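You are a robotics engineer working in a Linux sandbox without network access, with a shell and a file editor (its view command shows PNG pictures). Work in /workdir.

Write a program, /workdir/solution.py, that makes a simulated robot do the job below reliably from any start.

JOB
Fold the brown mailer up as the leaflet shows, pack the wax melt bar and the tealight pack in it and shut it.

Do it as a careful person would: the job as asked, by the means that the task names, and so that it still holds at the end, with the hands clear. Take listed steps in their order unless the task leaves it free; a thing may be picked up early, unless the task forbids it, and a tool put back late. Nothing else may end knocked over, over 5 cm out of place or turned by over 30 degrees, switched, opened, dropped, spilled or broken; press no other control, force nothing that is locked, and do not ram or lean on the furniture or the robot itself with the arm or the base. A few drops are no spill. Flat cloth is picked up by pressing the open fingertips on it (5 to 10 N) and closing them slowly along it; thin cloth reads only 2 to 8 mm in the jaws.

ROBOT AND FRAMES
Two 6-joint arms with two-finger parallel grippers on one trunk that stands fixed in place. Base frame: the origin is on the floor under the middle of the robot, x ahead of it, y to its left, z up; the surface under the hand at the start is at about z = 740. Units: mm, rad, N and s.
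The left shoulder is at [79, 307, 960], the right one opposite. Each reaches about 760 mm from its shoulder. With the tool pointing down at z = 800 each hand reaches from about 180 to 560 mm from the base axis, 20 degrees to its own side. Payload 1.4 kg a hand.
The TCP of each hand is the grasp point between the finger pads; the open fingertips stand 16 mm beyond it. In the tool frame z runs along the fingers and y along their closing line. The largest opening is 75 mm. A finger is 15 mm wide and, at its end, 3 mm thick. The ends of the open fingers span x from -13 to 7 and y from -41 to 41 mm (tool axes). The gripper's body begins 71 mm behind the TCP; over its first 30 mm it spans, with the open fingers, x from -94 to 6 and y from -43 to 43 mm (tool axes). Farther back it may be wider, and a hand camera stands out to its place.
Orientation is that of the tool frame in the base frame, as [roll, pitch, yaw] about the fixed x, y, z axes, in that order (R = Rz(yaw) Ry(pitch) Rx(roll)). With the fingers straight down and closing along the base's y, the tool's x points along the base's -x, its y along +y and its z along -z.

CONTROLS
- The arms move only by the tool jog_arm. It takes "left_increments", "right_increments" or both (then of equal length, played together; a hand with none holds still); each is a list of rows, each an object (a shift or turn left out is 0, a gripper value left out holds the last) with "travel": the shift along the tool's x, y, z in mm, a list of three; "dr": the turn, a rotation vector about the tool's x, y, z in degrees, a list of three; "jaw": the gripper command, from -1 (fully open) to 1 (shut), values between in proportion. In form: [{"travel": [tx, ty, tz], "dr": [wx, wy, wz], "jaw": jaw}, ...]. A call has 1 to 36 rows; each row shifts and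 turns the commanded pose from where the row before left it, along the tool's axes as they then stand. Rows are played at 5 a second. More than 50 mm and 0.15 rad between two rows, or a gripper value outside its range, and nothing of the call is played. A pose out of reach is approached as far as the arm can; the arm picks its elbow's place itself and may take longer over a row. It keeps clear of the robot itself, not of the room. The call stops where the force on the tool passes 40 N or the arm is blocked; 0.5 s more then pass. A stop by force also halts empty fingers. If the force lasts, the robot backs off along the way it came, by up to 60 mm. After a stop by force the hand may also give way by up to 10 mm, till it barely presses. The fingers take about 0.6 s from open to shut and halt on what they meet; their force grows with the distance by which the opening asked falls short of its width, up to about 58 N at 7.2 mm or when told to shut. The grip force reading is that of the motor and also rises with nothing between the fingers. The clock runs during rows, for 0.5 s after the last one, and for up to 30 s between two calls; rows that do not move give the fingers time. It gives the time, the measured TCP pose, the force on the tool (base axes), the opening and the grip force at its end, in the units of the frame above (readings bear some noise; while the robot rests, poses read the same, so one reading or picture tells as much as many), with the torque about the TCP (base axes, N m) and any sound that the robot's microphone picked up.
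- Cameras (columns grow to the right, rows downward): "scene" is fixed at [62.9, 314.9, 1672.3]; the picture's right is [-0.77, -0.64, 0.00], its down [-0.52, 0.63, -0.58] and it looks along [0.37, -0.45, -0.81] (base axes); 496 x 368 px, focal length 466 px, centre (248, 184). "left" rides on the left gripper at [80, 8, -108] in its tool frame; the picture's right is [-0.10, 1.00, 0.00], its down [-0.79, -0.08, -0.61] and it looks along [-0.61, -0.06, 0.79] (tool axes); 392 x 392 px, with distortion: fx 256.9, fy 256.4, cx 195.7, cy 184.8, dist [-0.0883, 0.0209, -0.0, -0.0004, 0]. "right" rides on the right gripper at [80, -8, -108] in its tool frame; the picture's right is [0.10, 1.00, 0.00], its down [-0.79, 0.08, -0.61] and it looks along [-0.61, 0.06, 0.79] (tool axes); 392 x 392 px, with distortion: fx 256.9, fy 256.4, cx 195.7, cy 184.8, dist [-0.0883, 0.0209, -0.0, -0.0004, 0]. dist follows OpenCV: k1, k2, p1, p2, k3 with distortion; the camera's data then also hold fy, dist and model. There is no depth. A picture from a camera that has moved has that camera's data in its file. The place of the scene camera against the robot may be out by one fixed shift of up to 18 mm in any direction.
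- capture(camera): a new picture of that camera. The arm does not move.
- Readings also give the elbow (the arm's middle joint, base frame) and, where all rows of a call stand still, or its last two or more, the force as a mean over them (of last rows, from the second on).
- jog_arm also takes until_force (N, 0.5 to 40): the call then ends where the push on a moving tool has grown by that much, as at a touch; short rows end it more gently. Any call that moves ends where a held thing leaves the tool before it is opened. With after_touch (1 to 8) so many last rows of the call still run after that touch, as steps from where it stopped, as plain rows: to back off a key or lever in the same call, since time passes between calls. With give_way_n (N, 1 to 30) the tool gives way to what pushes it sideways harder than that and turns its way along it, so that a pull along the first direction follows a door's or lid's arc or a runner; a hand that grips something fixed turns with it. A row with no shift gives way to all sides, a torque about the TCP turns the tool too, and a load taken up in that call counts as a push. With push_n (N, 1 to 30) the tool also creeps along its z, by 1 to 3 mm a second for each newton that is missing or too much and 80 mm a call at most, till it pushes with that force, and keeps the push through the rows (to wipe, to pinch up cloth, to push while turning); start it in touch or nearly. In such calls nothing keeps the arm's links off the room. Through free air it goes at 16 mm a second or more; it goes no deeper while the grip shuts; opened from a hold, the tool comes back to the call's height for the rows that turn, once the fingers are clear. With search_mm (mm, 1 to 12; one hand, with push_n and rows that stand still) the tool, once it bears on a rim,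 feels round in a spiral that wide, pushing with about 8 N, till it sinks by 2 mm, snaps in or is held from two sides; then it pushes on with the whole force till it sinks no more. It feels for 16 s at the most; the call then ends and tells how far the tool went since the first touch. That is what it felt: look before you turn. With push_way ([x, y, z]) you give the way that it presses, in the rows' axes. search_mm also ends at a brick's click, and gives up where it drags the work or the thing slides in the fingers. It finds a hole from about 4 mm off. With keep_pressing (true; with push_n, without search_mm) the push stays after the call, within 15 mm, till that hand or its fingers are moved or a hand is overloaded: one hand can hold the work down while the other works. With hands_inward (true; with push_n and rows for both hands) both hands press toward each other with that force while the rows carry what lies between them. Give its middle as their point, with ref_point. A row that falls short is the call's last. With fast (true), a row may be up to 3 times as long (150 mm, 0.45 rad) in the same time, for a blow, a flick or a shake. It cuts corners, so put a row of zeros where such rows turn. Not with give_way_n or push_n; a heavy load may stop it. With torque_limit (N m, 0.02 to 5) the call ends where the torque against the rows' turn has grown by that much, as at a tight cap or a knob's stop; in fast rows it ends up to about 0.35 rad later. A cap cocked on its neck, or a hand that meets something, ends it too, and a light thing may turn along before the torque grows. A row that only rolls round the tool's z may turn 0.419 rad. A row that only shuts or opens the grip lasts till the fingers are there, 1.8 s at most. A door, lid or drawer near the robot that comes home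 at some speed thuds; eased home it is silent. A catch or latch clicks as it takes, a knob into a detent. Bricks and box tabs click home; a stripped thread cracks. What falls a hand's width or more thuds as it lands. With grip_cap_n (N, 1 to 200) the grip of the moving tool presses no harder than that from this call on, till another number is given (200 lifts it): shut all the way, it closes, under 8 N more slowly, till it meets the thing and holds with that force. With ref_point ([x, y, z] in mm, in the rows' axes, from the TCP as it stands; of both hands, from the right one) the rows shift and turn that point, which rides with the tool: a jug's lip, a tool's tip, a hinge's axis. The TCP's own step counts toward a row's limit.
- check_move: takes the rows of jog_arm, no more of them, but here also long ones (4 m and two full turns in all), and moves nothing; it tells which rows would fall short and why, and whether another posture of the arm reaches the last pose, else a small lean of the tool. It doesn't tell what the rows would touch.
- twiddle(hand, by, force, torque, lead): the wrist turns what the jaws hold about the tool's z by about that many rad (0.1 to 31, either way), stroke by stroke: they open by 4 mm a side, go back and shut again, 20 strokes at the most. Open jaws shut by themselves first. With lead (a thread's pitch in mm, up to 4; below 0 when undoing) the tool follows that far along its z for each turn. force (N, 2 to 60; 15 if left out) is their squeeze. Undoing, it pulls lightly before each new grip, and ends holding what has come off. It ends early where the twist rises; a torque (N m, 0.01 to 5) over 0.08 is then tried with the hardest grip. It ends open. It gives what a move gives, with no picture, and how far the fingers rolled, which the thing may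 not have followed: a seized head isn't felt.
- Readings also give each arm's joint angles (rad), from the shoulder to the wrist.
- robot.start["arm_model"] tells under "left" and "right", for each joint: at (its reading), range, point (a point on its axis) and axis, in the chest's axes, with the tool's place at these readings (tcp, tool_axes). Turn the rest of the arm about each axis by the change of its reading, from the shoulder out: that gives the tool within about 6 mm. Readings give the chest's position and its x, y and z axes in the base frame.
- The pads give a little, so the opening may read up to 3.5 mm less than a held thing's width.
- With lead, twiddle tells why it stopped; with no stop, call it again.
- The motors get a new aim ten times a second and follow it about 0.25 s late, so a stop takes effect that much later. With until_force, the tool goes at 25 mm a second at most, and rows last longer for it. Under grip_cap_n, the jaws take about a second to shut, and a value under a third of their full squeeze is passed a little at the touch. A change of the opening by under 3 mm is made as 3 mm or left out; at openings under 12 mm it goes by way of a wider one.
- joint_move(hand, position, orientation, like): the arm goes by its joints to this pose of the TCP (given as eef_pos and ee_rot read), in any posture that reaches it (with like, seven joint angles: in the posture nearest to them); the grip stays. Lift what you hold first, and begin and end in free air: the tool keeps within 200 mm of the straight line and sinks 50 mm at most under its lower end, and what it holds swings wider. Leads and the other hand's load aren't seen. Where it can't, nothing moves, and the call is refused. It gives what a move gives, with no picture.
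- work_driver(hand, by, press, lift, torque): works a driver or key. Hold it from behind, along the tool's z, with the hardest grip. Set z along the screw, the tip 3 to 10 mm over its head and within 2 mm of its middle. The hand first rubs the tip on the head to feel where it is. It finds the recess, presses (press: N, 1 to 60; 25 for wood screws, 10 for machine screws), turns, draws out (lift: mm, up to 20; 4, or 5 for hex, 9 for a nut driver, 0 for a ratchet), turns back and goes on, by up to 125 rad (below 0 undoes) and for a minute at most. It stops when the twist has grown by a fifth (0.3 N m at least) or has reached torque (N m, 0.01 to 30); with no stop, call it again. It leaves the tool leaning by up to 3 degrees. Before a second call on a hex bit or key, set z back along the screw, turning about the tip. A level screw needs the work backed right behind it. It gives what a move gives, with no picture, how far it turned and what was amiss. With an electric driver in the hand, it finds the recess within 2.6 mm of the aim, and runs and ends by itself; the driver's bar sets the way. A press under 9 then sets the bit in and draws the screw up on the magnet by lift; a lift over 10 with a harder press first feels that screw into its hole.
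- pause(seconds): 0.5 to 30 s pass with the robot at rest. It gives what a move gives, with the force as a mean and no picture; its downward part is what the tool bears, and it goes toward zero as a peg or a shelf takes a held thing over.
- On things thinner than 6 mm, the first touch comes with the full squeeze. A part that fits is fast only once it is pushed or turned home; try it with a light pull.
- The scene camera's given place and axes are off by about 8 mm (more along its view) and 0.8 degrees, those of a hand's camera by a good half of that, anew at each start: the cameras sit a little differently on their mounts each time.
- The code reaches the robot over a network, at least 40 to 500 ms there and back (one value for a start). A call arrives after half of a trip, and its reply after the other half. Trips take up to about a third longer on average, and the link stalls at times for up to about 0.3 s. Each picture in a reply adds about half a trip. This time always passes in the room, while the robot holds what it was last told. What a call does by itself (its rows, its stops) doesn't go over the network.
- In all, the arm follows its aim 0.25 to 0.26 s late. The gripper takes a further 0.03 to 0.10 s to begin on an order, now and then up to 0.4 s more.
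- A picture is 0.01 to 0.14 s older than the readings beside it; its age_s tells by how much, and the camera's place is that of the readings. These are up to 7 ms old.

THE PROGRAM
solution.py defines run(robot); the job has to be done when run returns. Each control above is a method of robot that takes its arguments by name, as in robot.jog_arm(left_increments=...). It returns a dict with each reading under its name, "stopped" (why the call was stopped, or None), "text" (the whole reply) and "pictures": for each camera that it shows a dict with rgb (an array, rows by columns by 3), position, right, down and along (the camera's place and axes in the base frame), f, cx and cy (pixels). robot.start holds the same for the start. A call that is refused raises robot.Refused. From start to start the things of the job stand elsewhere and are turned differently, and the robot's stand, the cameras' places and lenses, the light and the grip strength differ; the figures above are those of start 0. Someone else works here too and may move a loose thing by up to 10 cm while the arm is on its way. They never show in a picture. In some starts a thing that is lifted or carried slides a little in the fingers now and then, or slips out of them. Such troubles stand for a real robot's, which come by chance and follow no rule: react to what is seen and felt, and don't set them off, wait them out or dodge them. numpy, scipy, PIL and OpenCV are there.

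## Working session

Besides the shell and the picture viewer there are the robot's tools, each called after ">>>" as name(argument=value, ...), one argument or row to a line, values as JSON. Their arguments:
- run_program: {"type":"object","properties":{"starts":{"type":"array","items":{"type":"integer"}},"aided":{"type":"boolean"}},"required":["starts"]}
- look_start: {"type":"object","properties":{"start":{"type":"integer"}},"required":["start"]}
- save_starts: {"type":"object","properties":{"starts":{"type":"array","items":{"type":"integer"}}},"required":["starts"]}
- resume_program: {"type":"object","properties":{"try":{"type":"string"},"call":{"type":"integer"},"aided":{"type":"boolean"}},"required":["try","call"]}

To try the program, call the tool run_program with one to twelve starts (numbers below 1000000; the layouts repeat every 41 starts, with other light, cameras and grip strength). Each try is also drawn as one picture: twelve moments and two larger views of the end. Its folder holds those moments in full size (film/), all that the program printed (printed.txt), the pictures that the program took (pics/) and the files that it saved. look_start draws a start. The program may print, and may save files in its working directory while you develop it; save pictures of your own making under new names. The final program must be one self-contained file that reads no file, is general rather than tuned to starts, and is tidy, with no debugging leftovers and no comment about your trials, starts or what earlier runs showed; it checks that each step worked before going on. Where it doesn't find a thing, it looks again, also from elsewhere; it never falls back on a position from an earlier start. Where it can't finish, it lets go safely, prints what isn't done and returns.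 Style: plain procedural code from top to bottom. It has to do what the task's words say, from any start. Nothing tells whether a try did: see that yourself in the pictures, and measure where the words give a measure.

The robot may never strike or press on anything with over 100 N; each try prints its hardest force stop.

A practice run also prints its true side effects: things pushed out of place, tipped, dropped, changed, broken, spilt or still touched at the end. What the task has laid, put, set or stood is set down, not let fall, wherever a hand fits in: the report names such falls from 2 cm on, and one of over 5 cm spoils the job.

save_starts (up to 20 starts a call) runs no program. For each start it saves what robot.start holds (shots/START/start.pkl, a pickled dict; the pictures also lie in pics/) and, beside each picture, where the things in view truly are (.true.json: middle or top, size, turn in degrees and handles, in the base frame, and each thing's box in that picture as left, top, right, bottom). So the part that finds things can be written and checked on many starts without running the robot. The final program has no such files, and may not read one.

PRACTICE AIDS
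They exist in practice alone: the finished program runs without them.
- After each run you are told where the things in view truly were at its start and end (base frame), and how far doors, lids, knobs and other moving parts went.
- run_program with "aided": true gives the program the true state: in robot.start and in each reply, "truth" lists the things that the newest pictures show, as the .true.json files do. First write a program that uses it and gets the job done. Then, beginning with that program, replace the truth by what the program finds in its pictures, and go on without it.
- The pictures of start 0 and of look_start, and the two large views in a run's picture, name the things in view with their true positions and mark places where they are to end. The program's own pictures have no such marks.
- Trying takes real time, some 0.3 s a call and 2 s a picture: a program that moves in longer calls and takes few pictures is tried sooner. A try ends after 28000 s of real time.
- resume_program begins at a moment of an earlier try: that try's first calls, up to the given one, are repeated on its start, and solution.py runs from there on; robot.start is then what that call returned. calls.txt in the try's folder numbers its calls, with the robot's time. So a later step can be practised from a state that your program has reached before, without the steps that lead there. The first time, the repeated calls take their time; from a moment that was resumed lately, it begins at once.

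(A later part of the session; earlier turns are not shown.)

```bash
cd /workdir/dev; cat job.py
```

```text
# ---------------------------------------------------------------- places on the mailer
# The mailer's frame has its origin under the middle of the base, y toward the lid and z up.

def place(point, along, edge, force=(0, 0, 0), opening=None, side="right"):
    """A waypoint given in the mailer's frame; for the left hand x is mirrored."""
    flip = vec(SIGN[side], 1, 1)
    return way(state.box @ tool(flip * point, flip * along, flip * edge), state.box[:3, :3] @ (flip * force), opening)


def where(side):
    return apply(invert(state.box), tip(side)[:3, 3])


def slope(degrees, end=BACK):
    """The direction up a front or back wall that stands at this angle."""
    return vec(0, end * cosd(degrees), sind(degrees))


def on_wall(x, degrees, radius, end):
    return vec(x, end * HALF_DEPTH, 1.5) + radius * slope(degrees, end)


def swung(side, pose, point, axis, degrees):
    """The pose turned about a line of the mailer's frame."""
    flip = vec(SIGN[side], 1, 1)
    hinge = state.box @ frame(origin=flip * point)
    return hinge @ frame(about(flip * axis, SIGN[side] * degrees)) @ invert(hinge) @ pose


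def both(make):
    return {side: make(side) for side in SIDES}


def hold_down(side, y, elevation, end, force=16):
    """Press the flat card onto the table with shut fingers."""
    point, along = vec(0, y, 3), -slope(elevation, end)
    move(speed=160, **{side: place(point - 70 * along, along, -EX, opening=0)})
    move(rest=1, **{side: way(touch(side, place(point, along, -EX).pose), -force * EZ)})


def ease_off(side):
    """Let the push of a hand die away where it stands."""
    state.arms[side].goal = read_joints(side)
    move(rest=2, **{side: goal(side)})


def back_off(side, distance, opening=None):
    ease_off(side)
    pose = goal(side)
    move(speed=140, **{side: [way(pose, opening=opening)] * (1 if opening is None else 3) + [pose @ frame(origin=(0, 0, -distance))]})


# ---------------------------------------------------------------- the flat blank, with its lid to the left

def slide_blank(target):
    """One stroke: both hands press on the flat blank and slide it toward `target`; they go farther, as they slip."""
    middle, press = vec(0, 60, 0), 12
    swing = np.clip(1.35 * wrap(heading(target) - heading(state.box)), -50, 50)
    shift = 1.15 * (apply(target, middle) - apply(state.box, middle))

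    def blank(share):
        centre = apply(state.box, middle) + share * shift
        return flat_pose(*centre[:2], heading(state.box) + share * swing) @ frame(origin=-middle)

    def choose_spot(side):
        spots = np.array([(x, y, 3) for x in range(-195, 196, 10) for y in range(-85, 251, 10) if abs(x) <= 55 or abs(y) <= 25], float)
        tracks = np.array([apply(blank(share), spots) for share in (0, 0.5, 1)])
        reach = np.linalg.norm((tracks - state.arms[side].points[0])[..., :2], axis=2)
        awkward = np.maximum(345 - tracks[..., 0], reach - 500).clip(0).max(0)
        outward = -SIGN[side] * (tracks - apply(blank(0.5), middle))[..., 1].mean(0)
        return spots[np.argmax(np.minimum(outward, 170) - 5 * awkward)]

    def hand(side, share, height=0, force=(0, 0, 0)):
        return way(tool(apply(blank(share), grips[side]) + height * EZ, vec(0.15, 0.35 * SIGN[side], -1), -EX), force, 0)

    grips = both(choose_spot)
    move(speed=200, **both(lambda side: [hand(side, 0, 70), hand(side, 0, 12)]))
    move(speed=35, rest=1, **both(lambda side: hand(side, 0, -4)))
    grips = both(lambda side: apply(invert(blank(0)), tip(side)[:3, 3]))
    paths = both(lambda side: [hand(side, 0, 0, -press * EZ)] * 2)
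    for side in SIDES:
        for share in np.linspace(0.25, 1, 4):
            along = unit(apply(blank(share), grips[side]) - apply(blank(share - 0.25), grips[side]))
            paths[side].append(hand(side, share, 0, press * (0.45 * along - EZ)))
    move(speed=150, rest=1, **paths)
    print('   stroke', shift[:2], round(swing), *[grips[s][:2] for s in SIDES], *[(goal(s)-tip(s))[:2,3] for s in SIDES])
    for side in SIDES:
        state.arms[side].goal = read_joints(side)
    move(speed=200, **both(lambda side: [goal(side), goal(side), frame(origin=(0, 0, 140)) @ goal(side)]))
    expect(box=blank(0.75), mm=25, degrees=12)


def bring_blank():
    target = flat_pose(WORK_X, state.middle - 75, 3)
    for _ in range(10):
        if abs(wrap(heading(state.box) - 3)) < 7 and np.linalg.norm((state.box - target)[:2, 3]) < 18:
            return
        slide_blank(target)
        look()
    raise Trouble("the blank does not slide to where both hands reach it")


def lift_edge(push, top):
    """Push on the tuck flap's edge with one open finger of the left hand and carry it up by friction."""
    gap, lean = 60, 8
    lengths = vec(WALL, LID, FLAP)

    def finger(y, z, degrees, force=(0, 0, 0)):
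        return place(vec(0, y, z) + gap / 2 * slope(degrees, FRONT), -slope(90 - degrees), -EX, force, gap)

    def contact():
        return (where("left") - gap / 2 * slope(lean, FRONT))[1:]

    edge = HALF_DEPTH + lengths.sum()
    move(speed=160, left=[finger(edge + 12, max(contact()[1], 40), lean), finger(edge + 11, 20, lean)])
    touch("left", finger(edge + 10, 0, lean).pose, depth=4)
    y, z = contact()
    move(speed=20, rest=1, left=[finger(y, z, lean, (0, -force, -3)) for force in np.linspace(0, 8, 5)])
    move(speed=20, left=finger(contact()[0], z, lean, (0, -push, -2)))
    y, path = contact()[0] - lengths.sum(), []
    for root in np.arange(1.5, top + 0.1, 1.5):
        bends = np.cumsum([root, 1.15 * root, 0.4 * min(root, 16)])
        point = vec(y + lengths @ cosd(bends), z + lengths @ sind(bends))
        path.append(finger(*point, lean + bends[2], -push * slope(bends[2]) + (0.8 + root / 12) * slope(bends[2] + 90)))
    move(speed=60, rest=top // 3, left=path)
    move(speed=150, left=finger(*point + vec(32, 0), lean + bends[2]))


def lift_lid():
    """Bend the lid up a little, so that a finger can get under it."""
    move(speed=160, right=place(vec(0, -40, 100), -slope(56, FRONT), -EX, opening=0), left=place(vec(0, 255, 130), -slope(82), -EX, opening=60))
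    look()
    hold_down("right", -6, 56, FRONT)
    for attempt in range(4):
        lift_edge(5 + attempt, 9)
        lift_edge(7.5 + attempt, 21)
        expect(mm=3, degrees=2, back=(4, 4), lid=(4, 4), flap=(2, 3))
        look()
        if corner("flap", (0, FLAP_TIP))[2] > 10:
            return
    raise Trouble("the lid does not come off the table")


def scoop(radius, degrees, end, force=0.0):
    """Shut fingers that come from behind the lid, at a place measured from the front or back crease."""
    point = vec(0, end * HALF_DEPTH, 1.5) + radius * slope(degrees)
    return place(point, -slope(np.interp(point[2], (5, 40), (42, 35))), -EX, force * slope(degrees + 90), 0)


def reach_under(edge, depth=14):
    move(speed=140, left=[scoop(edge + 55, 20, BACK), scoop(edge + 35, 7, BACK), scoop(edge + 20, 0.5, BACK)])
    move(speed=50, left=scoop(edge - depth, 0.5, BACK))


def bend_wall(side, end, start, peak, hold, beyond=0.0, radius=47):
    """Push a wall or the tuck flap over from outside and keep it there while the crease sets."""
    def finger(degrees, force=0.0):
        point = on_wall(0, degrees, radius, end) - 5 * slope(degrees + 90, end) + beyond * EY
        return place(point, -slope(42 if degrees < 40 else 38, end), -EX, force * slope(degrees + 90, end), 0)

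    force = peak / 25
    move(speed=70, **{side: [finger(a, force * a / peak) for a in np.linspace(start, peak, 8)]})
    for _ in range(2):
        behind = (goal(side) - tip(side))[:3, 3] @ state.box[:3, :3] @ slope(peak + 90, end)
        force += np.clip(0.25 * behind, -3, 3)
        move(rest=2 * hold, **{side: finger(peak, force)})
    peek('peak')
    move(speed=80, **{side: [finger(a) for a in np.linspace(peak - 10, 45, 6)]})


def crease_flap():
    reach_under(WALL + LID + FLAP, 18)
    back_off("right", 40)
    hold_down("right", 178, 48, FRONT, 14)
    bend_wall("left", BACK, 8, 122, 3, WALL + LID, 42)
    back_off("right", 90)
    back_off("left", 90)
    expect(mm=5, degrees=3, back=(3, 3), lid=(2, 3), flap=(65, 15))
    look()
    if state.angles["flap"] < 45:
        raise Trouble("the tuck flap is not creased")


def start_front_crease():
    """With the front wall held on the table, swing the rest of the blank up about the front crease."""
    hold_down("right", -78, 50, FRONT)
    reach_under(WALL + LID)
    move(speed=110, left=[scoop(radius, degrees, FRONT, force) for radius, degrees, force in
                          ((245, 10, 1), (240, 22, 1), (225, 35, 1), (190, 48, 1), (130, 58, 1.5), (82, 64, 2.5))])
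    move(speed=60, rest=8, left=scoop(80, 80, FRONT, 3))
    move(speed=110, left=[scoop(90, 55, FRONT), scoop(150, 35, FRONT), scoop(245, 12, FRONT), scoop(330, 10, FRONT)])
    move(speed=30, right=[goal("right"), place(on_wall(0, 50, 30, FRONT) + 4 * EZ, -slope(60, FRONT), -EX)])
    move(speed=140, right=[place(vec(0, -85, 85), -slope(60, FRONT), -EX), place(vec(0, -150, 80), -slope(45, FRONT), -EX)],
         left=[place(vec(0, 300, 200), -slope(50), -EX), place(vec(0, 70, 170), -slope(75), -EX)])
    expect(mm=10, degrees=6, front=(35, 15), back=(3, 4), lid=(2, 4))
    look()
    if state.angles["front"] < 15:
        raise Trouble("the front wall does not come off the table")


def raise_front_wall():
    hold_down("left", 30, 75, BACK)
    move(speed=100, right=[place(vec(0, -135, 20), -slope(42, FRONT), -EX, opening=0), place(vec(0, -100, 8), -slope(42, FRONT), -EX)])
    bend_wall("right", FRONT, 25, 152, 8)
    back_off("left", 150)
    back_off("right", 70)
    expect(mm=6, degrees=4, front=(84, 12))
    look()
    if state.angles["front"] < 70:
        raise Trouble("the front wall does not stay up")


def raise_back_wall():
    move(speed=160, right=[place(vec(0, -110, 130), -slope(55, FRONT), -EX), place(vec(0, -35, 100), -slope(70, FRONT), -EX)],
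         left=[place(vec(0, 220, 230), -slope(50), -EX), place(vec(0, 300, 130), -slope(35), -EX)])
    hold_down("right", -5, 70, FRONT)
    expect(mm=3, degrees=2, front=(None, 5))
    look()
    reach_under(WALL + LID)
    move(speed=100, left=[scoop(145, degrees, BACK, 1) for degrees in (12, 24, 36, 48)]
         + [scoop(120, 56, BACK, 1.5), scoop(90, 62, BACK, 2), scoop(76, 32, BACK, 1), scoop(50, 50, BACK, 1.5)])
    bend_wall("left", BACK, 60, 108, 3)
    back_off("right", 130)
    move(speed=160, left=[scoop(170, 25, BACK), scoop(260, 40, BACK)])
    expect(mm=8, degrees=5, front=(None, 5), back=(59, 10), lid=(8, 10), flap=(None, 5))
    look()
    if state.angles["back"] < 45:
        raise Trouble("the back wall does not stay up")


# ---------------------------------------------------------------- turning the lid away from the robot

def front_pinch(side, radius, lean, opening=None):
    """Fingers astride the front wall, leaning toward their own side."""
    degrees = state.angles["front"]
    along = -cosd(lean) * slope(degrees, FRONT) - sind(lean) * EX
    return place(on_wall(48 if lean else 35, degrees, radius, FRONT), along, EX if lean else -EX, opening=opening, side=side)


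def pinch_front(side, lean):
    move(speed=150, **{side: [front_pinch(side, 135, lean, 40), front_pinch(side, 95, lean)]})
    look()
    move(speed=70, rest=1, **{side: [front_pinch(side, 75, lean), front_pinch(side, 38, lean)]})
    move(rest=4, **{side: front_pinch(side, 38, lean, 0)})
    if not 1.0 < opening_of(side) < 6:
        raise Trouble("the %s hand missed the front wall" % side)


def carry_box(side, target):
    """Slide the pinched mailer to another place on the table."""
    grip = invert(state.box) @ goal(side)
    raised = frame(origin=(0, 0, 3))
    move(speed=90, **{side: [raised @ blend(state.box, target, share) @ grip for share in np.linspace(0, 1, 7)] + [target @ grip]})
    expect(box=target, mm=10, degrees=6, front=(None, 6))


def turn_mailer():
    pinch_front("right", 0)
    move(speed=200, left=tool(vec(330, state.middle + 330, 960), vec(0.2, -0.2, -1), -EX))
    carry_box("right", flat_pose(WORK_X + 5, state.middle, -62))
    back_off("right", 70, 40)
    move(speed=200, right=tool(vec(330, state.middle - 260, 900), vec(0.2, 0.4, -1), -EX))
    look()
    pinch_front("left", 30)
    carry_box("left", flat_pose(WORK_X + 5, state.middle, -90))


# ---------------------------------------------------------------- ears and side walls

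def side_finger(side, point, elevation, lean=25, force=(0, 0, 0), gap=0):
    """The inner fingertip of a hand that comes from its own side, leaning away from the lid."""
    down = vec(-cosd(elevation), 0, -sind(elevation))
    middle = vec(*point) + gap / 2 * vec(sind(elevation), 0, -cosd(elevation))
    return place(middle, cosd(lean) * down + sind(lean) * EY, -EY, force, gap, side)


def push_ear(side, end, peak):
    name = "front" if end == FRONT else "back"

    def finger(degrees, radius=36, force=0.0):
        inward = slope(state.angles[name] + 90, end)
        out, ahead = cosd(degrees) * EX + sind(degrees) * inward, cosd(degrees) * inward - sind(degrees) * EX
        point = on_wall(84.9, state.angles[name], 30, end) + radius * out - 5 * ahead
        return side_finger(side, point, 32, 20 + 10 * end, -force * EX)

    move(speed=150, **{side: [finger(-10, 85), finger(-16, 50), finger(-20)]})
    move(speed=50, rest=30, **{side: [finger(a, force=max(0, a - 30) / 60) for a in np.linspace(0, peak, 8)]})
    peek('peak')
    move(speed=90, **{side: [finger(a) for a in np.linspace(peak - 15, 50, 4)] + [finger(30, 80), side_finger(side, (190, -20, 100), 45)]})
    expect(mm=4, degrees=3, **{name: (None, 5), f"{side} {name} ear": (83, 15)})
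    look()
    if state.angles[f"{side} {name} ear"] < 65:
        raise Trouble(f"the {side} {name} ear does not stay in")


def fold_ears(side):
    holder = OTHER[side]
    move(speed=150, rest=2, **{holder: way(goal(holder), -14 * EZ), side: side_finger(side, (190, -20, 100), 45)})
    look()
    push_ear(side, FRONT, 143)
    push_ear(side, BACK, 148)


def fold_right_ears():
    fold_ears("right")


def change_hands():
    move(speed=150, right=side_finger("right", (150, -30, 140), 70))
    pinch_front("right", 30)
    back_off("left", 90, 40)
    expect(mm=4, degrees=3, front=(None, 5))


def fold_left_ears():
    fold_ears("left")


def raise_side(side):
    """The other hand tips the mailer, so that this one gets under the side wall and can push it up."""
    holder = OTHER[side]
    held = goal(holder)
    move(speed=120, **{holder: [way(held, -3 * EZ), way(swung(side, held, vec(-88, 0, 0), EY, -9), -3 * EZ)],
                       side: [side_finger(side, (250, 0, 75), 40), side_finger(side, (243, 0, 40), 40)]})
    peek('tipped')
    move(speed=70, **{side: [side_finger(side, (236, 0, 16), 40), side_finger(side, (203, 0, 16), 40)]})
    move(speed=60, **{holder: [way(held), way(held, -14 * EZ)], side: side_finger(side, (195, 0, 30), 38)})
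    move(speed=80, **{side: [side_finger(side, (160, 0, 45), 35), side_finger(side, (120, 0, 48), 35)]})
    move(speed=60, rest=10, **{side: side_finger(side, (92, 0, 48), 35, force=-2 * EX)})
    move(speed=100, **{side: [side_finger(side, (130, 0, 40), 35), side_finger(side, (200, 0, 50), 35)]})
    expect(mm=6, degrees=4, front=(None, 5), back=(None, 4), **{side + " outer": (50, 15), side + " top": (2, 4), side + " inner": (2, 4)})
    look()
    if state.angles[side + " outer"] < 35:
        raise Trouble(f"the {side} side wall does not stay up")


def raise_left_side():
    raise_side("left")
    held, angle = goal("right"), state.angles["front"]
    hinge = on_wall(0, 0, 0, FRONT)
    move(speed=40, rest=5, right=way(swung("right", held, hinge, EX, angle - 95), -10 * EZ))
    move(speed=40, right=swung("right", held, hinge, EX, angle - 87))
    back_off("right", 90, 40)
    expect(mm=5, degrees=3, front=(85, 4))
    look()


def ear_pinch(wall, height, force=(0, 0, 0), opening=None):
    """The right hand's fingers astride the right back ear."""
    return place(on_wall(87, wall, height, BACK) + 27 * slope(wall + 90), -slope(wall + 28), -EY, force, opening)


def lid_finger(side, point, lid, elevation, swing=0, gap=0, push=(0, 0, 0)):
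    """The front fingertip at (across, up the lid, off its inner face); the hand comes from its own side."""
    axes = np.stack([EX, slope(90 + lid), slope(180 + lid)], 1)
    back = vec(cosd(elevation) * cosd(swing), sind(elevation), cosd(elevation) * sind(swing))
    middle = vec(*point) - gap / 2 * vec(-sind(swing), 0, cosd(swing))
    return place(on_wall(0, 90, WALL, BACK) + axes @ middle, -axes @ back, -axes[:, 1], axes @ push, gap, side)


def square_back_wall():
    """The right hand holds the back wall upright by its ear while the left one bends the lid out of the way."""
    wall = state.angles["back"]
    move(speed=150, right=[ear_pinch(wall, 140, opening=40), ear_pinch(wall, 90)])
    look()
    wall = state.angles["back"]
    move(speed=60, rest=1, right=[ear_pinch(wall, 75), ear_pinch(wall, 30)])
    move(rest=4, right=ear_pinch(wall, 30, opening=0))
    if not 1.0 < opening_of("right") < 6:
        raise Trouble("the right hand missed the back ear")
    move(speed=50, rest=2, right=[ear_pinch(a, 30, -3 * k * EZ) for k, a in enumerate(np.linspace(wall, 103, 5))])
    expect(mm=6, degrees=4, back=(92, 8), **{"right back ear": (90, 4)})
    look()

    def finger(lid, off=4):
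        return lid_finger("left", (92, 58, off), lid, 35, 35, push=(0, 0, lid / 25))

    move(speed=150, left=[lid_finger("left", (150, 110, 70), 0, 35, 35), finger(0, 30)])
    move(speed=70, rest=12, left=[finger(a) for a in np.linspace(0, -66, 6)])
    peek('lid back')
    move(speed=150, left=[finger(-33, 20), lid_finger("left", (170, 90, 60), 0, 35, 30), side_finger("left", (205, 0, 90), 40), side_finger("left", (200, 0, 50), 35)])
    command = 96
    for _ in range(4):
        move(speed=50, rest=2, right=ear_pinch(command, 30, -12 * EZ))
        expect(mm=4, degrees=3, back=(87, 6), lid=(-30, 12), **{"left lid wing": (0, 8)})
        look()
        if abs(state.angles["back"] - 86.5) < 2.5:
            return
        command += np.clip(86.5 - state.angles["back"], -8, 8)
    raise Trouble("the back wall cannot be held upright")


def straddle(side, inner, outer, down=0):
    """Open fingers with their tips at two places (x, z) of the side wall's cross-section."""
    across = vec(*outer) - inner
    elevation = 90 + np.degrees(np.arctan2(across[1], across[0]))
    return side_finger(side, (inner[0], -4, inner[1]), elevation, 25, -down * EZ, np.linalg.norm(across))


def astride(side, z, gap, down=0):
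    return side_finger(side, (85 - gap / 2, -4, z), 90, 25, -down * EZ, gap)


def roll_side(side):
    """One finger keeps the outer wall upright while the other rolls the inner wall over the ears."""
    move(speed=70, **{side: [side_finger(side, (130, 0, 48), 35), side_finger(side, (102, 0, 48), 35)]})
    move(speed=80, **{side: [side_finger(side, (108, 0, 70), 35, gap=20), side_finger(side, (112, 0, 100), 35, gap=60), straddle(side, (60, 106), (102, 44))]})
    move(speed=50, **{side: straddle(side, (36, 70), (96, 38), 1)})
    move(speed=40, **{side: [straddle(side, (38, 42), (93, 28), 2), straddle(side, (50, 22), (92, 17), 2), straddle(side, (58, 14), (91, 13))]})
    peek('rolled')


def seat_side(side):
    """Squeeze the double wall and rock it, so that the tab sweeps across its slot. True when it has clicked."""
    move(speed=30, rest=5, options=dict(grip_cap_n=200), **{side: astride(side, 17, 0)})
    ease_off(side)
    grip, pivot = goal(side), vec(abs(where(side)[0]), 0, 45)

    def rocked(degrees, down=0, gap=0):
        return way(swung(side, grip, pivot, EY, degrees), -down * EZ, gap)

    clicks = state.clicks
    for down in (0, 12, 16):
        move(rest=1, **{side: rocked(0, gap=14)})
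        move(rest=5, options=dict(grip_cap_n=10), **{side: rocked(6)})
        for degrees in (6, 4.5, 3, 2, 1, 0, -1):
            if state.clicks == clicks:
                move(rest=1, **{side: rocked(degrees, down)})
        move(rest=1, **{side: rocked(0)})
        if state.clicks > clicks:
            break
    peek('seated %d %d' % (down, degrees))
    move(rest=1, options=dict(grip_cap_n=200), **{side: astride(side, 24, 28)})
    expect(mm=5, degrees=3, front=(89, 3), back=(89, 3), **{side + " outer": (89.6, 1), side + " top": (82, 4), side + " inner": (97, 4),
                                                           side + " front ear": (89.5, 1), side + " back ear": (89.5, 1)})
    return state.clicks > clicks


def roll_left_side():
    roll_side("left")
    if not seat_side("left"):
        raise Trouble("the left side wall does not click home")


def raise_right_side():
    move(speed=70, left=astride("left", 30, 28))
    move(rest=4, left=astride("left", 30, 0))
    back_off("right", 90, 40)
    move(rest=1, left=astride("left", 30, 0, 12))
    fly(right=side_finger("right", (200, -10, 130), 50))
    look()
    raise_side("right")


def roll_right_side():
    roll_side("right")
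    if not seat_side("right"):
        raise Trouble("the right side wall does not click home")
    ease_off("left")
    move(rest=3, **both(lambda side: way(goal(side), opening=30)))
    move(speed=120, **both(lambda side: [astride(side, 100, 30), side_finger(side, (220, -10, 140), 70)]))
    look()


# ---------------------------------------------------------------- packing

def best_way_round(side, pose):
    """The pose or its half turn about the fingers, whichever keeps the wrist nearer the middle of its range."""
    choices = [pose, pose @ frame(about(EZ, 180))]
    found = [posture(side, choice) for choice in choices]
    return choices[int(np.argmin([miss + lean + abs(q[5]) for q, miss, lean in found]))]


def pack(side, name, floor):
    def above(pose, height):
        return frame(origin=(0, 0, height)) @ pose

    def grasp_of(item):
        return best_way_round(side, tool(item[:3, 3] + 8 * EZ, -EZ, item[:3, 0]))

    fly(**{side: way(above(grasp_of(state.items[name]), 120), opening=72)})
    look()
    grasp = grasp_of(state.items[name])
    move(speed=100, rest=1, **{side: [above(grasp, 50), grasp]})
    move(rest=6, options=dict(grip_cap_n=14), **{side: way(grasp, opening=0)})
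    move(speed=130, **{side: above(grasp, 95)})
    down = best_way_round(side, place(vec(0, 0, floor + 8), -EZ, EX).pose)
    fly(speed=160, **{side: above(down, 92 - floor)})
    look()
    down = best_way_round(side, place(vec(0, 0, floor + 8), -EZ, EX).pose)
    move(speed=60, rest=1, **{side: [above(down, 80 - floor), above(down, -2)]})
    peek('down')
    move(rest=2, **{side: way(goal(side), opening=50)})
    move(speed=100, options=dict(grip_cap_n=200), **{side: above(down, 110 - floor)})
    fly(**{side: side_finger(side, (220, -10, 140), 70)})
    expect(mm=6, degrees=3)
    look()


def pack_tealights():
    pack("right", "tealight pack", 3)


def pack_wax():
    pack("left", "wax melt bar", 22)


# ---------------------------------------------------------------- wings, tuck flap and lid

def wing_pinch(side, wing, radius=30, gap=0):
    point = vec(77 + radius * cosd(wing), 50 + 0.3 * (radius - 30), radius * sind(wing)) + gap / 2 * vec(-sind(wing), 0, cosd(wing))
    return lid_finger(side, point, state.angles["lid"], 14, wing, gap)


def wing_corner(side, x, off, gap=50, force=0, swing=6):
    """The front fingertip on the wing's outer face, the other one behind the lid."""
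    return lid_finger(side, (x, 46 + 0.3 * (x - 56), off), state.angles["lid"], 21, swing, gap, -force * EX)


def crease_wings():
    """Both hands pinch the wings and turn them in, one after the other."""
    fly(**both(lambda side: wing_pinch(side, 8, 110, 50)))
    move(speed=100, **both(lambda side: wing_pinch(side, 8, 85, 50)))
    look()
    move(speed=70, **both(lambda side: [wing_pinch(side, 8, 70, 50), wing_pinch(side, 8, 30, 50)]))
    move(rest=6, options=dict(grip_cap_n=12), **both(lambda side: wing_pinch(side, 8)))
    expect(box=flat_pose(WORK_X, np.clip(state.box[1, 3], -50, 50), -90), mm=8, degrees=4)
    move(speed=60, **both(lambda side: [wing_pinch(side, 25), wing_pinch(side, 45)]))
    for left, right in (((60, 75, 90, 102, 112), (45,) * 5), ((98, 84, 70, 58, 52, 52, 52), (45, 50, 60, 75, 90, 102, 112)), ((54, 56, 58, 58), (98, 84, 70, 60))):
        move(speed=100, rest=2, left=[wing_pinch("left", a) for a in left], right=[wing_pinch("right", a) for a in right])
        peek('wing')
    move(speed=110, options=dict(grip_cap_n=200),
         **both(lambda side: [wing_pinch(side, 58, gap=30)] * 3 + [wing_pinch(side, 56, 85, 30), wing_pinch(side, 30, 90, 50), wing_corner(side, 140, 29)]))
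    expect(lid=(None, 4), flap=(None, 5), **{side + " lid wing": (57, 12) for side in SIDES})
    look()


def fold_wings():
    """Both hands push the wings in and clamp them flat on the lid, so that they stay past upright."""
    move(speed=50, **both(lambda side: [wing_corner(side, x, 30, force=force) for x, force in ((125, 0), (100, 0), (86, 1), (76, 2), (67, 2.5))]))
    peek('in')
    move(speed=35, **both(lambda side: [wing_corner(side, 58, 29, 40, 2, 4), wing_corner(side, 56, 16, 20, 1, 2)]))
    move(speed=30, rest=20, options=dict(grip_cap_n=20), **both(lambda side: wing_corner(side, 56, 1.5, 0, swing=0)))
    peek('clamped')
    move(speed=70, options=dict(grip_cap_n=200), **both(lambda side: [wing_corner(side, 56, 30, 44), wing_corner(side, 66, 36), wing_corner(side, 140, 36)]))
    expect(mm=8, degrees=4, lid=(None, 4), flap=(None, 8), **{side + " lid wing": (98, 12) for side in SIDES})
    look()


def on_lid(lid, up, off=0.0):
    return on_wall(0, 90, WALL, BACK) + up * slope(90 + lid) + off * slope(lid)


def flap_finger(lid, flap, off=5, force=0, radius=36):
    point = on_lid(lid, LID) + radius * slope(90 + lid + flap) + off * slope(lid + flap)
    ahead = np.interp(lid + flap, (60, 170), (0.1, 0.62))
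    return place(point + 2 * EX, -vec(0.5, -ahead, 0.72), -EY, -force * slope(lid + flap), 0)


def lid_pusher(lid, off=7, force=0):
    return place(on_lid(lid, 78, off) + 2 * EX, -vec(0.62, -0.05, 0.75), -EY, -force * slope(lid), 0, "left")


def shut_lid():
    """The right fingertip bends the tuck flap and guides it behind the front wall while the left one brings the lid down."""
    lid, flap = state.angles["lid"], state.angles["flap"]
    move(speed=150, **both(lambda side: lid_finger(side, (170, 110, 30), lid, 30)))
    fly(right=flap_finger(lid, flap, 40), left=side_finger("left", (130, 20, 190), 50))
    look()
    move(speed=60, right=[flap_finger(lid, flap)] + [flap_finger(a, flap + b, force=1) for a, b in ((-12, 5), (2, 12), (14, 22), (22, 30))])
    peek('lid up')
    move(speed=100, left=[lid_pusher(22, 40), lid_pusher(22, 14)])
    stages = ((26, 94, 2), (35, 100, 2.5), (43, 112, 3), (50, 117, 3.3), (57, 117, 3.6), (65, 113, 4))
    move(speed=30, left=[lid_pusher(a, force=force) for a, b, force in stages],
         right=[flap_finger(a, b, force=(b - 60) / 20, radius=min(36, 86 - a)) for a, b, force in stages])
    peek('tucked')
    move(speed=60, left=lid_pusher(70, force=4), right=[flap_finger(65, 113, 25, radius=15), flap_finger(63, 115, 80, radius=-30)])
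    move(speed=40, rest=10, left=[lid_pusher(78, force=5), lid_pusher(85, force=6), lid_pusher(91, force=8)])
    move(speed=60, left=[lid_pusher(90), lid_pusher(90, 110)])
    expect(mm=10, degrees=6, lid=(91, 4), flap=(88, 2), **{side + " lid wing": (None, 2) for side in SIDES})
    look()


def survey():
    fly(**both(lambda side: way(tool(vec(330, -150 * SIGN[side], 960), vec(0.05, 0, -1), -EX), opening=0)))
    look()
    state.middle = np.mean([item[1, 3] for item in state.items.values()])


STEPS = [survey, bring_blank, lift_lid, crease_flap, start_front_crease, raise_front_wall, raise_back_wall, turn_mailer,
         fold_right_ears, change_hands, fold_left_ears, raise_left_side, square_back_wall, roll_left_side, raise_right_side,
         roll_right_side, pack_tealights, pack_wax, crease_wings, fold_wings, shut_lid]
```

```bash
cd /workdir/dev; cat truth.py dbg.py loop.py pv.py replay.py
```

```text
def expect(box=None,mm=0,degrees=0,**k):
    if box is not None: state.box=box
    state.expected=getattr(state,'expected',[])+[(box,mm,degrees,k)]
def look():
    pics={c:cap(c) for c in ('left','right','scene')}
    for p in pics.values(): p['rgb']=cv2.imencode('.png',np.ascontiguousarray(p['rgb']))[1]
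    LOG.append(dict(step=state.step,call=state.robot.n,pics=pics,seen=dict(SEEN),expected=getattr(state,'expected',[]),reply={k:v for k,v in state.reply.items() if k not in('pictures','truth')},force={s:state.arms[s].force for s in SIDES}))
    state.expected=[]
    state.box=true_box(); state.angles.update({n:t['now'] for n,t in SEEN.items() if 'now' in t})
    for n in ('wax melt bar','tealight pack'): state.items[n]=flat_pose(*SEEN[n]['centre'][:2],SEEN[n]['yaw'])
    say('look')

# ---- development helpers
import pickle, time, base64
np.set_printoptions(precision=1,suppress=True,linewidth=200)
STRICT=False; VERBOSE=False; RESUME=None; PEEK=True
SEEN={}; MARKS={}; LAST={}; LOG=[]
def short(n):
    n=n.replace('brown mailer ','')
    return {'front wall':'front','back wall':'back','tuck flap':'flap'}.get(n,n.replace('wall top','top').replace(' wall',''))
class Counter:
    def __init__(s,robot,n): s.robot,s.n,s.start,s.Refused=robot,n,robot.start,robot.Refused
    def __getattr__(s,name):
        def call(**k):
            r=getattr(s.robot,name)(**k); s.n+=1
            for t in r.get('truth',[]): SEEN[short(t['name'])]=dict(t,call=s.n)
            for l in r.get('text','').splitlines():
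                if any(w in l.lower() for w in ('sound','click','heard','thud')): print('SOUND',l)
            return r
        return call
def begin(robot):
    if RESUME is None:
        set_up(robot); state.robot=Counter(robot,0); state.items={}; state.angles={h:0. for h in HINGES}
        for t in robot.start.get('truth',[]): SEEN[short(t['name'])]=dict(t,call=0)
        return None
    name,n,saved,seen=pickle.loads(base64.b64decode(RESUME))
    state.__dict__.update(saved); state.robot=Counter(robot,n); SEEN.update(seen)
    return name
def mark(name):
    saved={k:v for k,v in state.__dict__.items() if k!='robot'}
    saved['reply']={k:v for k,v in state.reply.items() if k not in('pictures','truth')}
    MARKS[name]=pickle.dumps((name,state.robot.n,saved,SEEN)); pickle.dump(MARKS,open('marks.pkl','wb'))
def true_box():
    t=SEEN['brown mailer']; return frame(about(EZ,t['yaw']),[t['centre'][0],t['centre'][1],740.])
def angles():
    ab=lambda n:''.join(w[0] for w in n.split()) if ' ' in n else n
    new={n:t['now'] for n,t in sorted(SEEN.items()) if 'now' in t and abs(t['now']-LAST.get(n,0))>1.9}; LAST.update(new)
    return ' '.join(f"{ab(n)}={v:.0f}" for n,v in new.items())
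def pose_text():
    m=SEEN['brown mailer']; return '[%.0f %.0f y%.0f%s]'%(*m['centre'][:2],m['yaw'],' t%d'%m['tilt'] if m['tilt'] else '')
def say(tag): print(' ',tag,pose_text(),angles())
def show(side,tag=''):
    B=state.box; t=invert(B)@tip(side); g=invert(B)@goal(side)
    print(f"{tag} {side[0]} goal",g[:3,3],'err',t[:3,3]-g[:3,3],'felt',B[:3,:3].T@felt(side),pose_text(),angles())
def peek(tag):
    if PEEK and 'truth' in state.robot.start: say(tag)
def cap(c):
    return state.robot.capture(camera=c)['pictures'][c]
def run(robot):
    name=begin(robot); names=[s.__name__ for s in STEPS]
    try:
        for s in STEPS[names.index(name) if name in names else 0:]:
            state.step=s.__name__; mark(s.__name__); print(s.__name__,'%.0f'%state.reply['time_s']); s()
        mark('end')
    except Trouble as t: print('TROUBLE',t); mark('trouble')
    finally:
        if LOG: pickle.dump((LOG,{k:v for k,v in robot.start.items() if k!='truth'}),open('log.pkl','wb'))
import pickle,sys,glob
for f in ('motion.py','model.py'): exec(open('/workdir/dev/'+f).read())
np.set_printoptions(precision=1,suppress=True,linewidth=200)
def load_log(run):
    L,start=pickle.load(open(glob.glob('/workdir/runs/%s*/log.pkl'%run)[0],'rb'))
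    for e in L:
        for p in e['pics'].values(): p['rgb']=cv2.imdecode(p['rgb'],1)
        t=e['seen']['brown mailer']; e['box']=flat_pose(*t['centre'][:2],t['yaw']); e['tilt']=t['tilt']
        e['angles']={h:e['seen'][h]['now'] if h in e['seen'] else 0. for h in HINGES}
    return L,start
def cam_pose(c):
    return frame(Rotation.from_matrix(np.array([c['right'],c['down'],c['along']]).T).as_matrix(),c['position'])
def proj(c,T,P):
    q=apply(invert(T),P); z=np.maximum(q[...,2],1e-3); x=q[...,0]/z; y=q[...,1]/z
    if 'dist' in c:
        k1,k2,p1,p2,k3=c['dist']; r2=np.minimum(x*x+y*y,2.0); d=1+k1*r2+k2*r2*r2+k3*r2**3
        x,y=x*d+2*p1*x*y+p2*(r2+2*x*x),y*d+p1*(r2+2*y*y)+2*p2*x*y
    return np.stack([c['f']*x+c['cx'],c.get('fy',c['f'])*y+c['cy']],-1),q[...,2]
def overlay(c,T,box,angles,s=1,col=(0,255,0),im=None):
    if im is None: im=cv2.resize(c['rgb'][:,:,::-1],None,fx=s,fy=s,interpolation=cv2.INTER_CUBIC)
    P=fold(angles)
    for n,(par,o) in PANELS.items():
        W=apply(box@P[n],o)
        for a,b in zip(W,np.roll(W,-1,0)):
            k=int(np.linalg.norm(b-a)/5)+2
            uv,z=proj(c,T,np.linspace(a,b,k))
            for (u,v),d in zip(uv,z):
                if d>20: cv2.circle(im,(int((u+.5)*s),int((v+.5)*s)),0 if s<2 else 1,col,-1)
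    return im
def sheet(ims,cols,out='/workdir/v/m.png'):
    h=max(i.shape[0] for i in ims);w=max(i.shape[1] for i in ims)
    M=np.zeros((h*((len(ims)+cols-1)//cols),w*cols,3),np.uint8)
    for k,im in enumerate(ims): M[k//cols*h:k//cols*h+im.shape[0],k%cols*w:k%cols*w+im.shape[1]]=im
    cv2.imwrite(out,M)
def label(im,t):
    im=np.ascontiguousarray(im); cv2.putText(im,t,(3,13),0,0.45,(0,0,0),3);cv2.putText(im,t,(3,13),0,0.45,(255,255,255),1); return im
def silhouette(c,T,box,angles):
    m=np.zeros(c['rgb'].shape[:2],np.uint8); P=fold(angles)
    for n,(par,o) in PANELS.items():
        W=apply(box@P[n],o); W=np.concatenate([np.linspace(a,b,6)[:-1] for a,b in zip(W,np.roll(W,-1,0))])
        uv,z=proj(c,T,W)
        if z.min()>10: cv2.fillPoly(m,[uv.round().astype(np.int32)],1)
    return m
def rays(c,T):
    h,w=c['rgb'].shape[:2]; uv=np.stack(np.meshgrid(np.arange(w),np.arange(h)),-1).astype(np.float32)
    K=np.array([[c['f'],0,c['cx']],[0,c.get('fy',c['f']),c['cy']],[0,0,1]])
    xy=cv2.undistortPoints(uv.reshape(-1,1,2),K,np.array(c.get('dist',np.zeros(5)))).reshape(h,w,2)
    return np.dstack([xy,np.ones((h,w))])@T[:3,:3].T
exec(open('/workdir/dev/pv.py').read())
for f in ('see.py','track.py'): exec(open('/workdir/dev/'+f).read())
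import time
class Fake:
    def capture(s,camera): return {'pictures':s.e['pics']}
def draw(view,values,s=1):
    e=edges_in_view(view.picture,invert(camera_pose(view,values))@panel_poses(values)); im=view.picture['rgb'][:,:,::-1].copy()
    for p,k in zip(e.spot,e.kind): cv2.circle(im,(int(p[0]+.5),int(p[1]+.5)),1,((0,255,0),(255,0,0),(255,0,255))[k],-1)
    im=im[::-1,::-1] if view.camera!='scene' else im[:,52:444]
    return cv2.resize(im,None,fx=s,fy=s,interpolation=cv2.INTER_AREA)
ab=lambda n:''.join(w[0] for w in n.split()) if ' ' in n else n
def replay(run,show=()):
    L,st=load_log(run); r=Fake(); r.start=st; set_up(r); start_tracking(); ims=[]
    for side in SIDES: state.arms[side].mount=find_mount(side,st['pictures'][side])
    for k,e in enumerate(L):
        r.e=e; state.reply=e['reply']; t=time.time(); unsure=[]
        for side in SIDES: state.arms[side].force=e['force'][side]
        for box,mm,deg,c in e['expected']:
            expect(box,mm,deg,tilt=(4,5) if e['step'] in('start_front_crease','raise_front_wall','square_back_wall') else (0,.7),**c); unsure+=[n for n,v in c.items() if v[1]>=12]
        if k==0: views=[take_view(c) for c in ('scene','left','right')]; b=search(views)
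        else: views=[take_view(c) for c in SIDES]; b=best_fit(views,unsure)
        adopt(b); m=b.mean; sd=np.sqrt(np.diag(b.spread))
        bad=' '.join('%s %.0f/%.0f~%.0f'%(ab(n),state.angles[n]+m[3]*(n=='back'),e['angles'][n],sd[SLOT[n]]) for n in HINGES if abs(state.angles[n]+m[3]*(n=='back')-e['angles'][n])>5 and e['seen'].get(n,{}).get('call',0)>e['call']-3)
        print('%2d %-9s q%.2f d[%3.0f %3.0f %3.0f] t%.0f/%.0f %.0fs'%(k,e['step'][:9],quality(b),*(m[:2]-e['box'][:2,3]),wrap(m[2]-heading(e['box'])),m[3],e['tilt'],time.time()-t),bad)
        if k in show: ims+=[label(draw(v,m,.8),'%d %s'%(k,v.camera)) for v in views]
    if ims: sheet(ims,4)
if __name__=='__main__': replay(sys.argv[1],[int(a) for a in sys.argv[2:]])
```

```bash
cd /workdir/dev; ls -d ../runs/08[4-9]*; for r in $(ls -d ../runs/086* | xargs -n1 basename); do echo == $r; python3 replay.py $r | cut -c1-130; done
```

```text
../runs/084_start1
../runs/085_start27
../runs/085_start35
../runs/086_start1
../runs/086_start35
../runs/086_start8
== 086_start1
 0 survey    q0.70 d[  7   0  -1] t-0/0 5s 
 1 bring_bla q0.39 d[  1 -12   1] t-0/0 0s 
 2 bring_bla q0.72 d[ -5  -4   0] t1/0 0s 
 3 bring_bla q0.79 d[ -2  -3   0] t1/0 0s 
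 4 bring_bla q0.76 d[ -2  -4  -0] t1/0 0s 
 5 lift_lid  q0.74 d[ -4  -2  -0] t1/0 0s 
 6 lift_lid  q0.80 d[ -4  -0  -0] t0/0 0s 
 7 crease_fl q0.62 d[ -1   0  -0] t-0/0 1s 
 8 start_fro q0.64 d[ -4  -4  -0] t6/6 1s 
 9 raise_fro q0.68 d[ -4  -4  -0] t8/8 1s 
10 raise_bac q0.65 d[ -5  -2  -0] t0/0 0s 
11 raise_bac q0.61 d[ -1  -5  -0] t-0/0 0s 
12 turn_mail q0.55 d[ -1  -4  -0] t-0/0 0s 
13 turn_mail q0.60 d[ -0  -0   0] t0/0 0s 
14 turn_mail q0.64 d[ -6   1  -0] t0/0 0s 
15 fold_righ q0.67 d[ -2  -1  -0] t0/0 0s 
16 fold_righ q0.66 d[ -2  -2  -0] t0/0 1s 
17 fold_righ q0.66 d[ -1  -2  -0] t0/0 2s rt -5/-0~3
18 change_ha q0.54 d[ -2  -1  -0] t0/0 0s rt -5/-0~3
19 fold_left q0.60 d[ -2  -1  -0] t0/0 0s rt -6/-0~4
20 fold_left q0.59 d[ -3  -1  -0] t0/0 2s rt -6/-0~4
21 fold_left q0.63 d[ -3  -1   0] t0/0 2s rt -6/-0~4
22 raise_lef q0.57 d[ -1   1  -0] t0/0 1s rt -6/-0~4
23 raise_lef q0.68 d[ -1  -1  -0] t0/0 0s rt -6/-0~4
24 square_ba q-0.28 d[-15   1   0] t0/47 0s rt -6/-0~4
== 086_start35
 0 survey    q0.81 d[ -3   1   0] t0/0 5s 
 1 bring_bla q0.71 d[ -0   3  -0] t0/0 0s 
 2 bring_bla q0.57 d[ -5   3  -1] t-0/0 0s 
 3 bring_bla q0.60 d[ -3   2  -1] t0/0 0s 
 4 lift_lid  q0.65 d[ -5   2  -1] t0/0 0s 
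 5 lift_lid  q0.74 d[ -3   1  -0] t-0/0 0s 
 6 crease_fl q0.65 d[ -3   1  -1] t0/0 1s 
 7 start_fro q0.72 d[ -1  -0  -1] t2/2 2s 
 8 raise_fro q0.32 d[ -0   1  -1] t14/14 1s back 24/14~1 lfe -0/-9~3 rfe 0/-9~3
 9 raise_bac q0.71 d[ -2   0  -0] t-0/0 0s lfe -0/-9~4 rfe -0/-9~3
10 raise_bac q0.53 d[ -2  -1  -0] t-0/0 0s lfe -0/-9~4 rfe -4/-9~2
11 turn_mail q0.43 d[ -2  -0  -0] t-0/0 0s lfe -0/-9~4
12 turn_mail q0.58 d[  0   1  -1] t-0/0 0s 
13 turn_mail q0.58 d[ -2   2  -1] t-0/0 0s lfe -2/-9~3
14 fold_righ q0.69 d[ -2  -0  -0] t0/0 0s 
15 fold_righ q0.69 d[ -2  -1  -0] t0/0 2s 
16 fold_righ q0.66 d[ -1  -1  -1] t0/0 1s 
17 change_ha q0.59 d[ -2  -0   0] t0/0 0s 
18 fold_left q0.55 d[ -5  -0   0] t0/0 0s 
19 fold_left q0.56 d[ -4  -1  -0] t0/0 1s lt -5/-0~4
20 fold_left q0.57 d[ -3   1  -0] t0/0 1s lt -6/-0~4
21 raise_lef q0.57 d[ -3   0   0] t0/0 1s 
22 raise_lef q0.63 d[ -2   0  -1] t0/0 0s 
23 square_ba q0.49 d[ -0   1  -0] t0/5 0s 
24 square_ba q0.61 d[  3   0   0] t-0/0 0s 
25 square_ba q0.57 d[ -2  -0   1] t1/0 1s 
26 raise_rig q0.58 d[  2  -0  -1] t0/1 0s 
27 raise_rig q0.64 d[  2   1  -1] t0/0 1s 
28 roll_righ q0.42 d[  2  -0   0] t-0/0 0s 
29 pack_teal q0.34 d[  2  -1   0] t-0/0 0s 
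30 pack_teal q0.36 d[  1  -1  -0] t0/0 0s 
31 pack_teal q0.44 d[  2  -2  -0] t-0/0 0s ri 94/99~3
32 pack_wax  q0.48 d[  2  -2  -0] t-0/0 0s ri 93/99~3
33 pack_wax  q-0.15 d[-12  18  14] t-0/0 0s 
34 pack_wax  q0.30 d[ -2   2   0] t-0/0 0s lt 86/81~3 rt 85/80~3 ri 92/99~3
35 crease_wi q0.52 d[ -1   2  -0] t-0/0 0s ri 94/99~3
36 crease_wi q0.61 d[  1   1  -1] t0/0 2s llw 64/57~6 ri 93/99~3
37 fold_wing q0.07 d[ 20  15  12] t0/0 2s llw 105/58~9 ri 93/99~4 rlw 98/56~10
38 shut_lid  q-0.28 d[ 15  18  11] t0/0 0s lid -28/-22~2 flap 65/56~2 llw 99/58~3 ri 93/99~4 rlw 97/56~4
39 shut_lid  q-0.36 d[125   7  -1] t0/7 0s lid 88/2~2 flap 88/78~2 lt 82/91~3 li 95/89~4 llw 99/58~2 ro 85/90~2 rlw 97/54~2
== 086_start8
 0 survey    q0.74 d[  3  -1  -0] t-0/0 5s 
 1 bring_bla q0.70 d[  3   1  -0] t-0/0 0s 
 2 bring_bla q0.66 d[  4  -2  -0] t0/0 0s 
 3 lift_lid  q0.72 d[  1  -1  -1] t-0/0 0s 
 4 lift_lid  q0.68 d[  1  -1  -0] t-0/0 0s 
 5 crease_fl q0.61 d[  4   1  -0] t-0/0 1s 
 6 start_fro q0.65 d[  4  -2  -1] t7/8 1s 
 7 raise_fro q0.74 d[  3  -1  -1] t7/9 1s front 115/81~1
 8 raise_bac q0.47 d[  3   1  -1] t0/0 0s front 113/75~4
 9 raise_bac q0.42 d[  3  -0  -1] t0/0 0s front 113/74~5
10 turn_mail q0.39 d[  2  -1  -1] t0/0 0s front 112/74~3
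11 turn_mail q0.40 d[  1   0  -1] t0/0 0s front 106/74~2
12 turn_mail q0.47 d[  2   0  -1] t0/0 0s front 107/74~2
13 fold_righ q0.41 d[  0   1  -1] t0/0 0s front 103/68~2
14 fold_righ q0.41 d[  0   0   0] t-0/0 1s front 101/68~2 rfe 90/75~4
15 fold_righ q0.47 d[  1  -1   0] t-1/0 1s front 101/67~2 lfe -6/-1~3 rfe 89/75~2
16 change_ha q0.37 d[  2  -1  -0] t-1/0 0s front 100/67~1 lfe -8/-1~2 rfe 89/75~2
17 fold_left q0.43 d[  2  -3  -1] t-0/1 0s front 97/70~1 lfe -7/-1~2 rfe 89/75~1
18 fold_left q0.51 d[  3  -1  -1] t0/0 1s front 90/69~1 lfe 78/87~4 rfe 89/75~1
19 fold_left q0.51 d[  2  -1  -1] t-0/0 1s front 89/69~1 lfe 77/87~3 rfe 89/75~1
```

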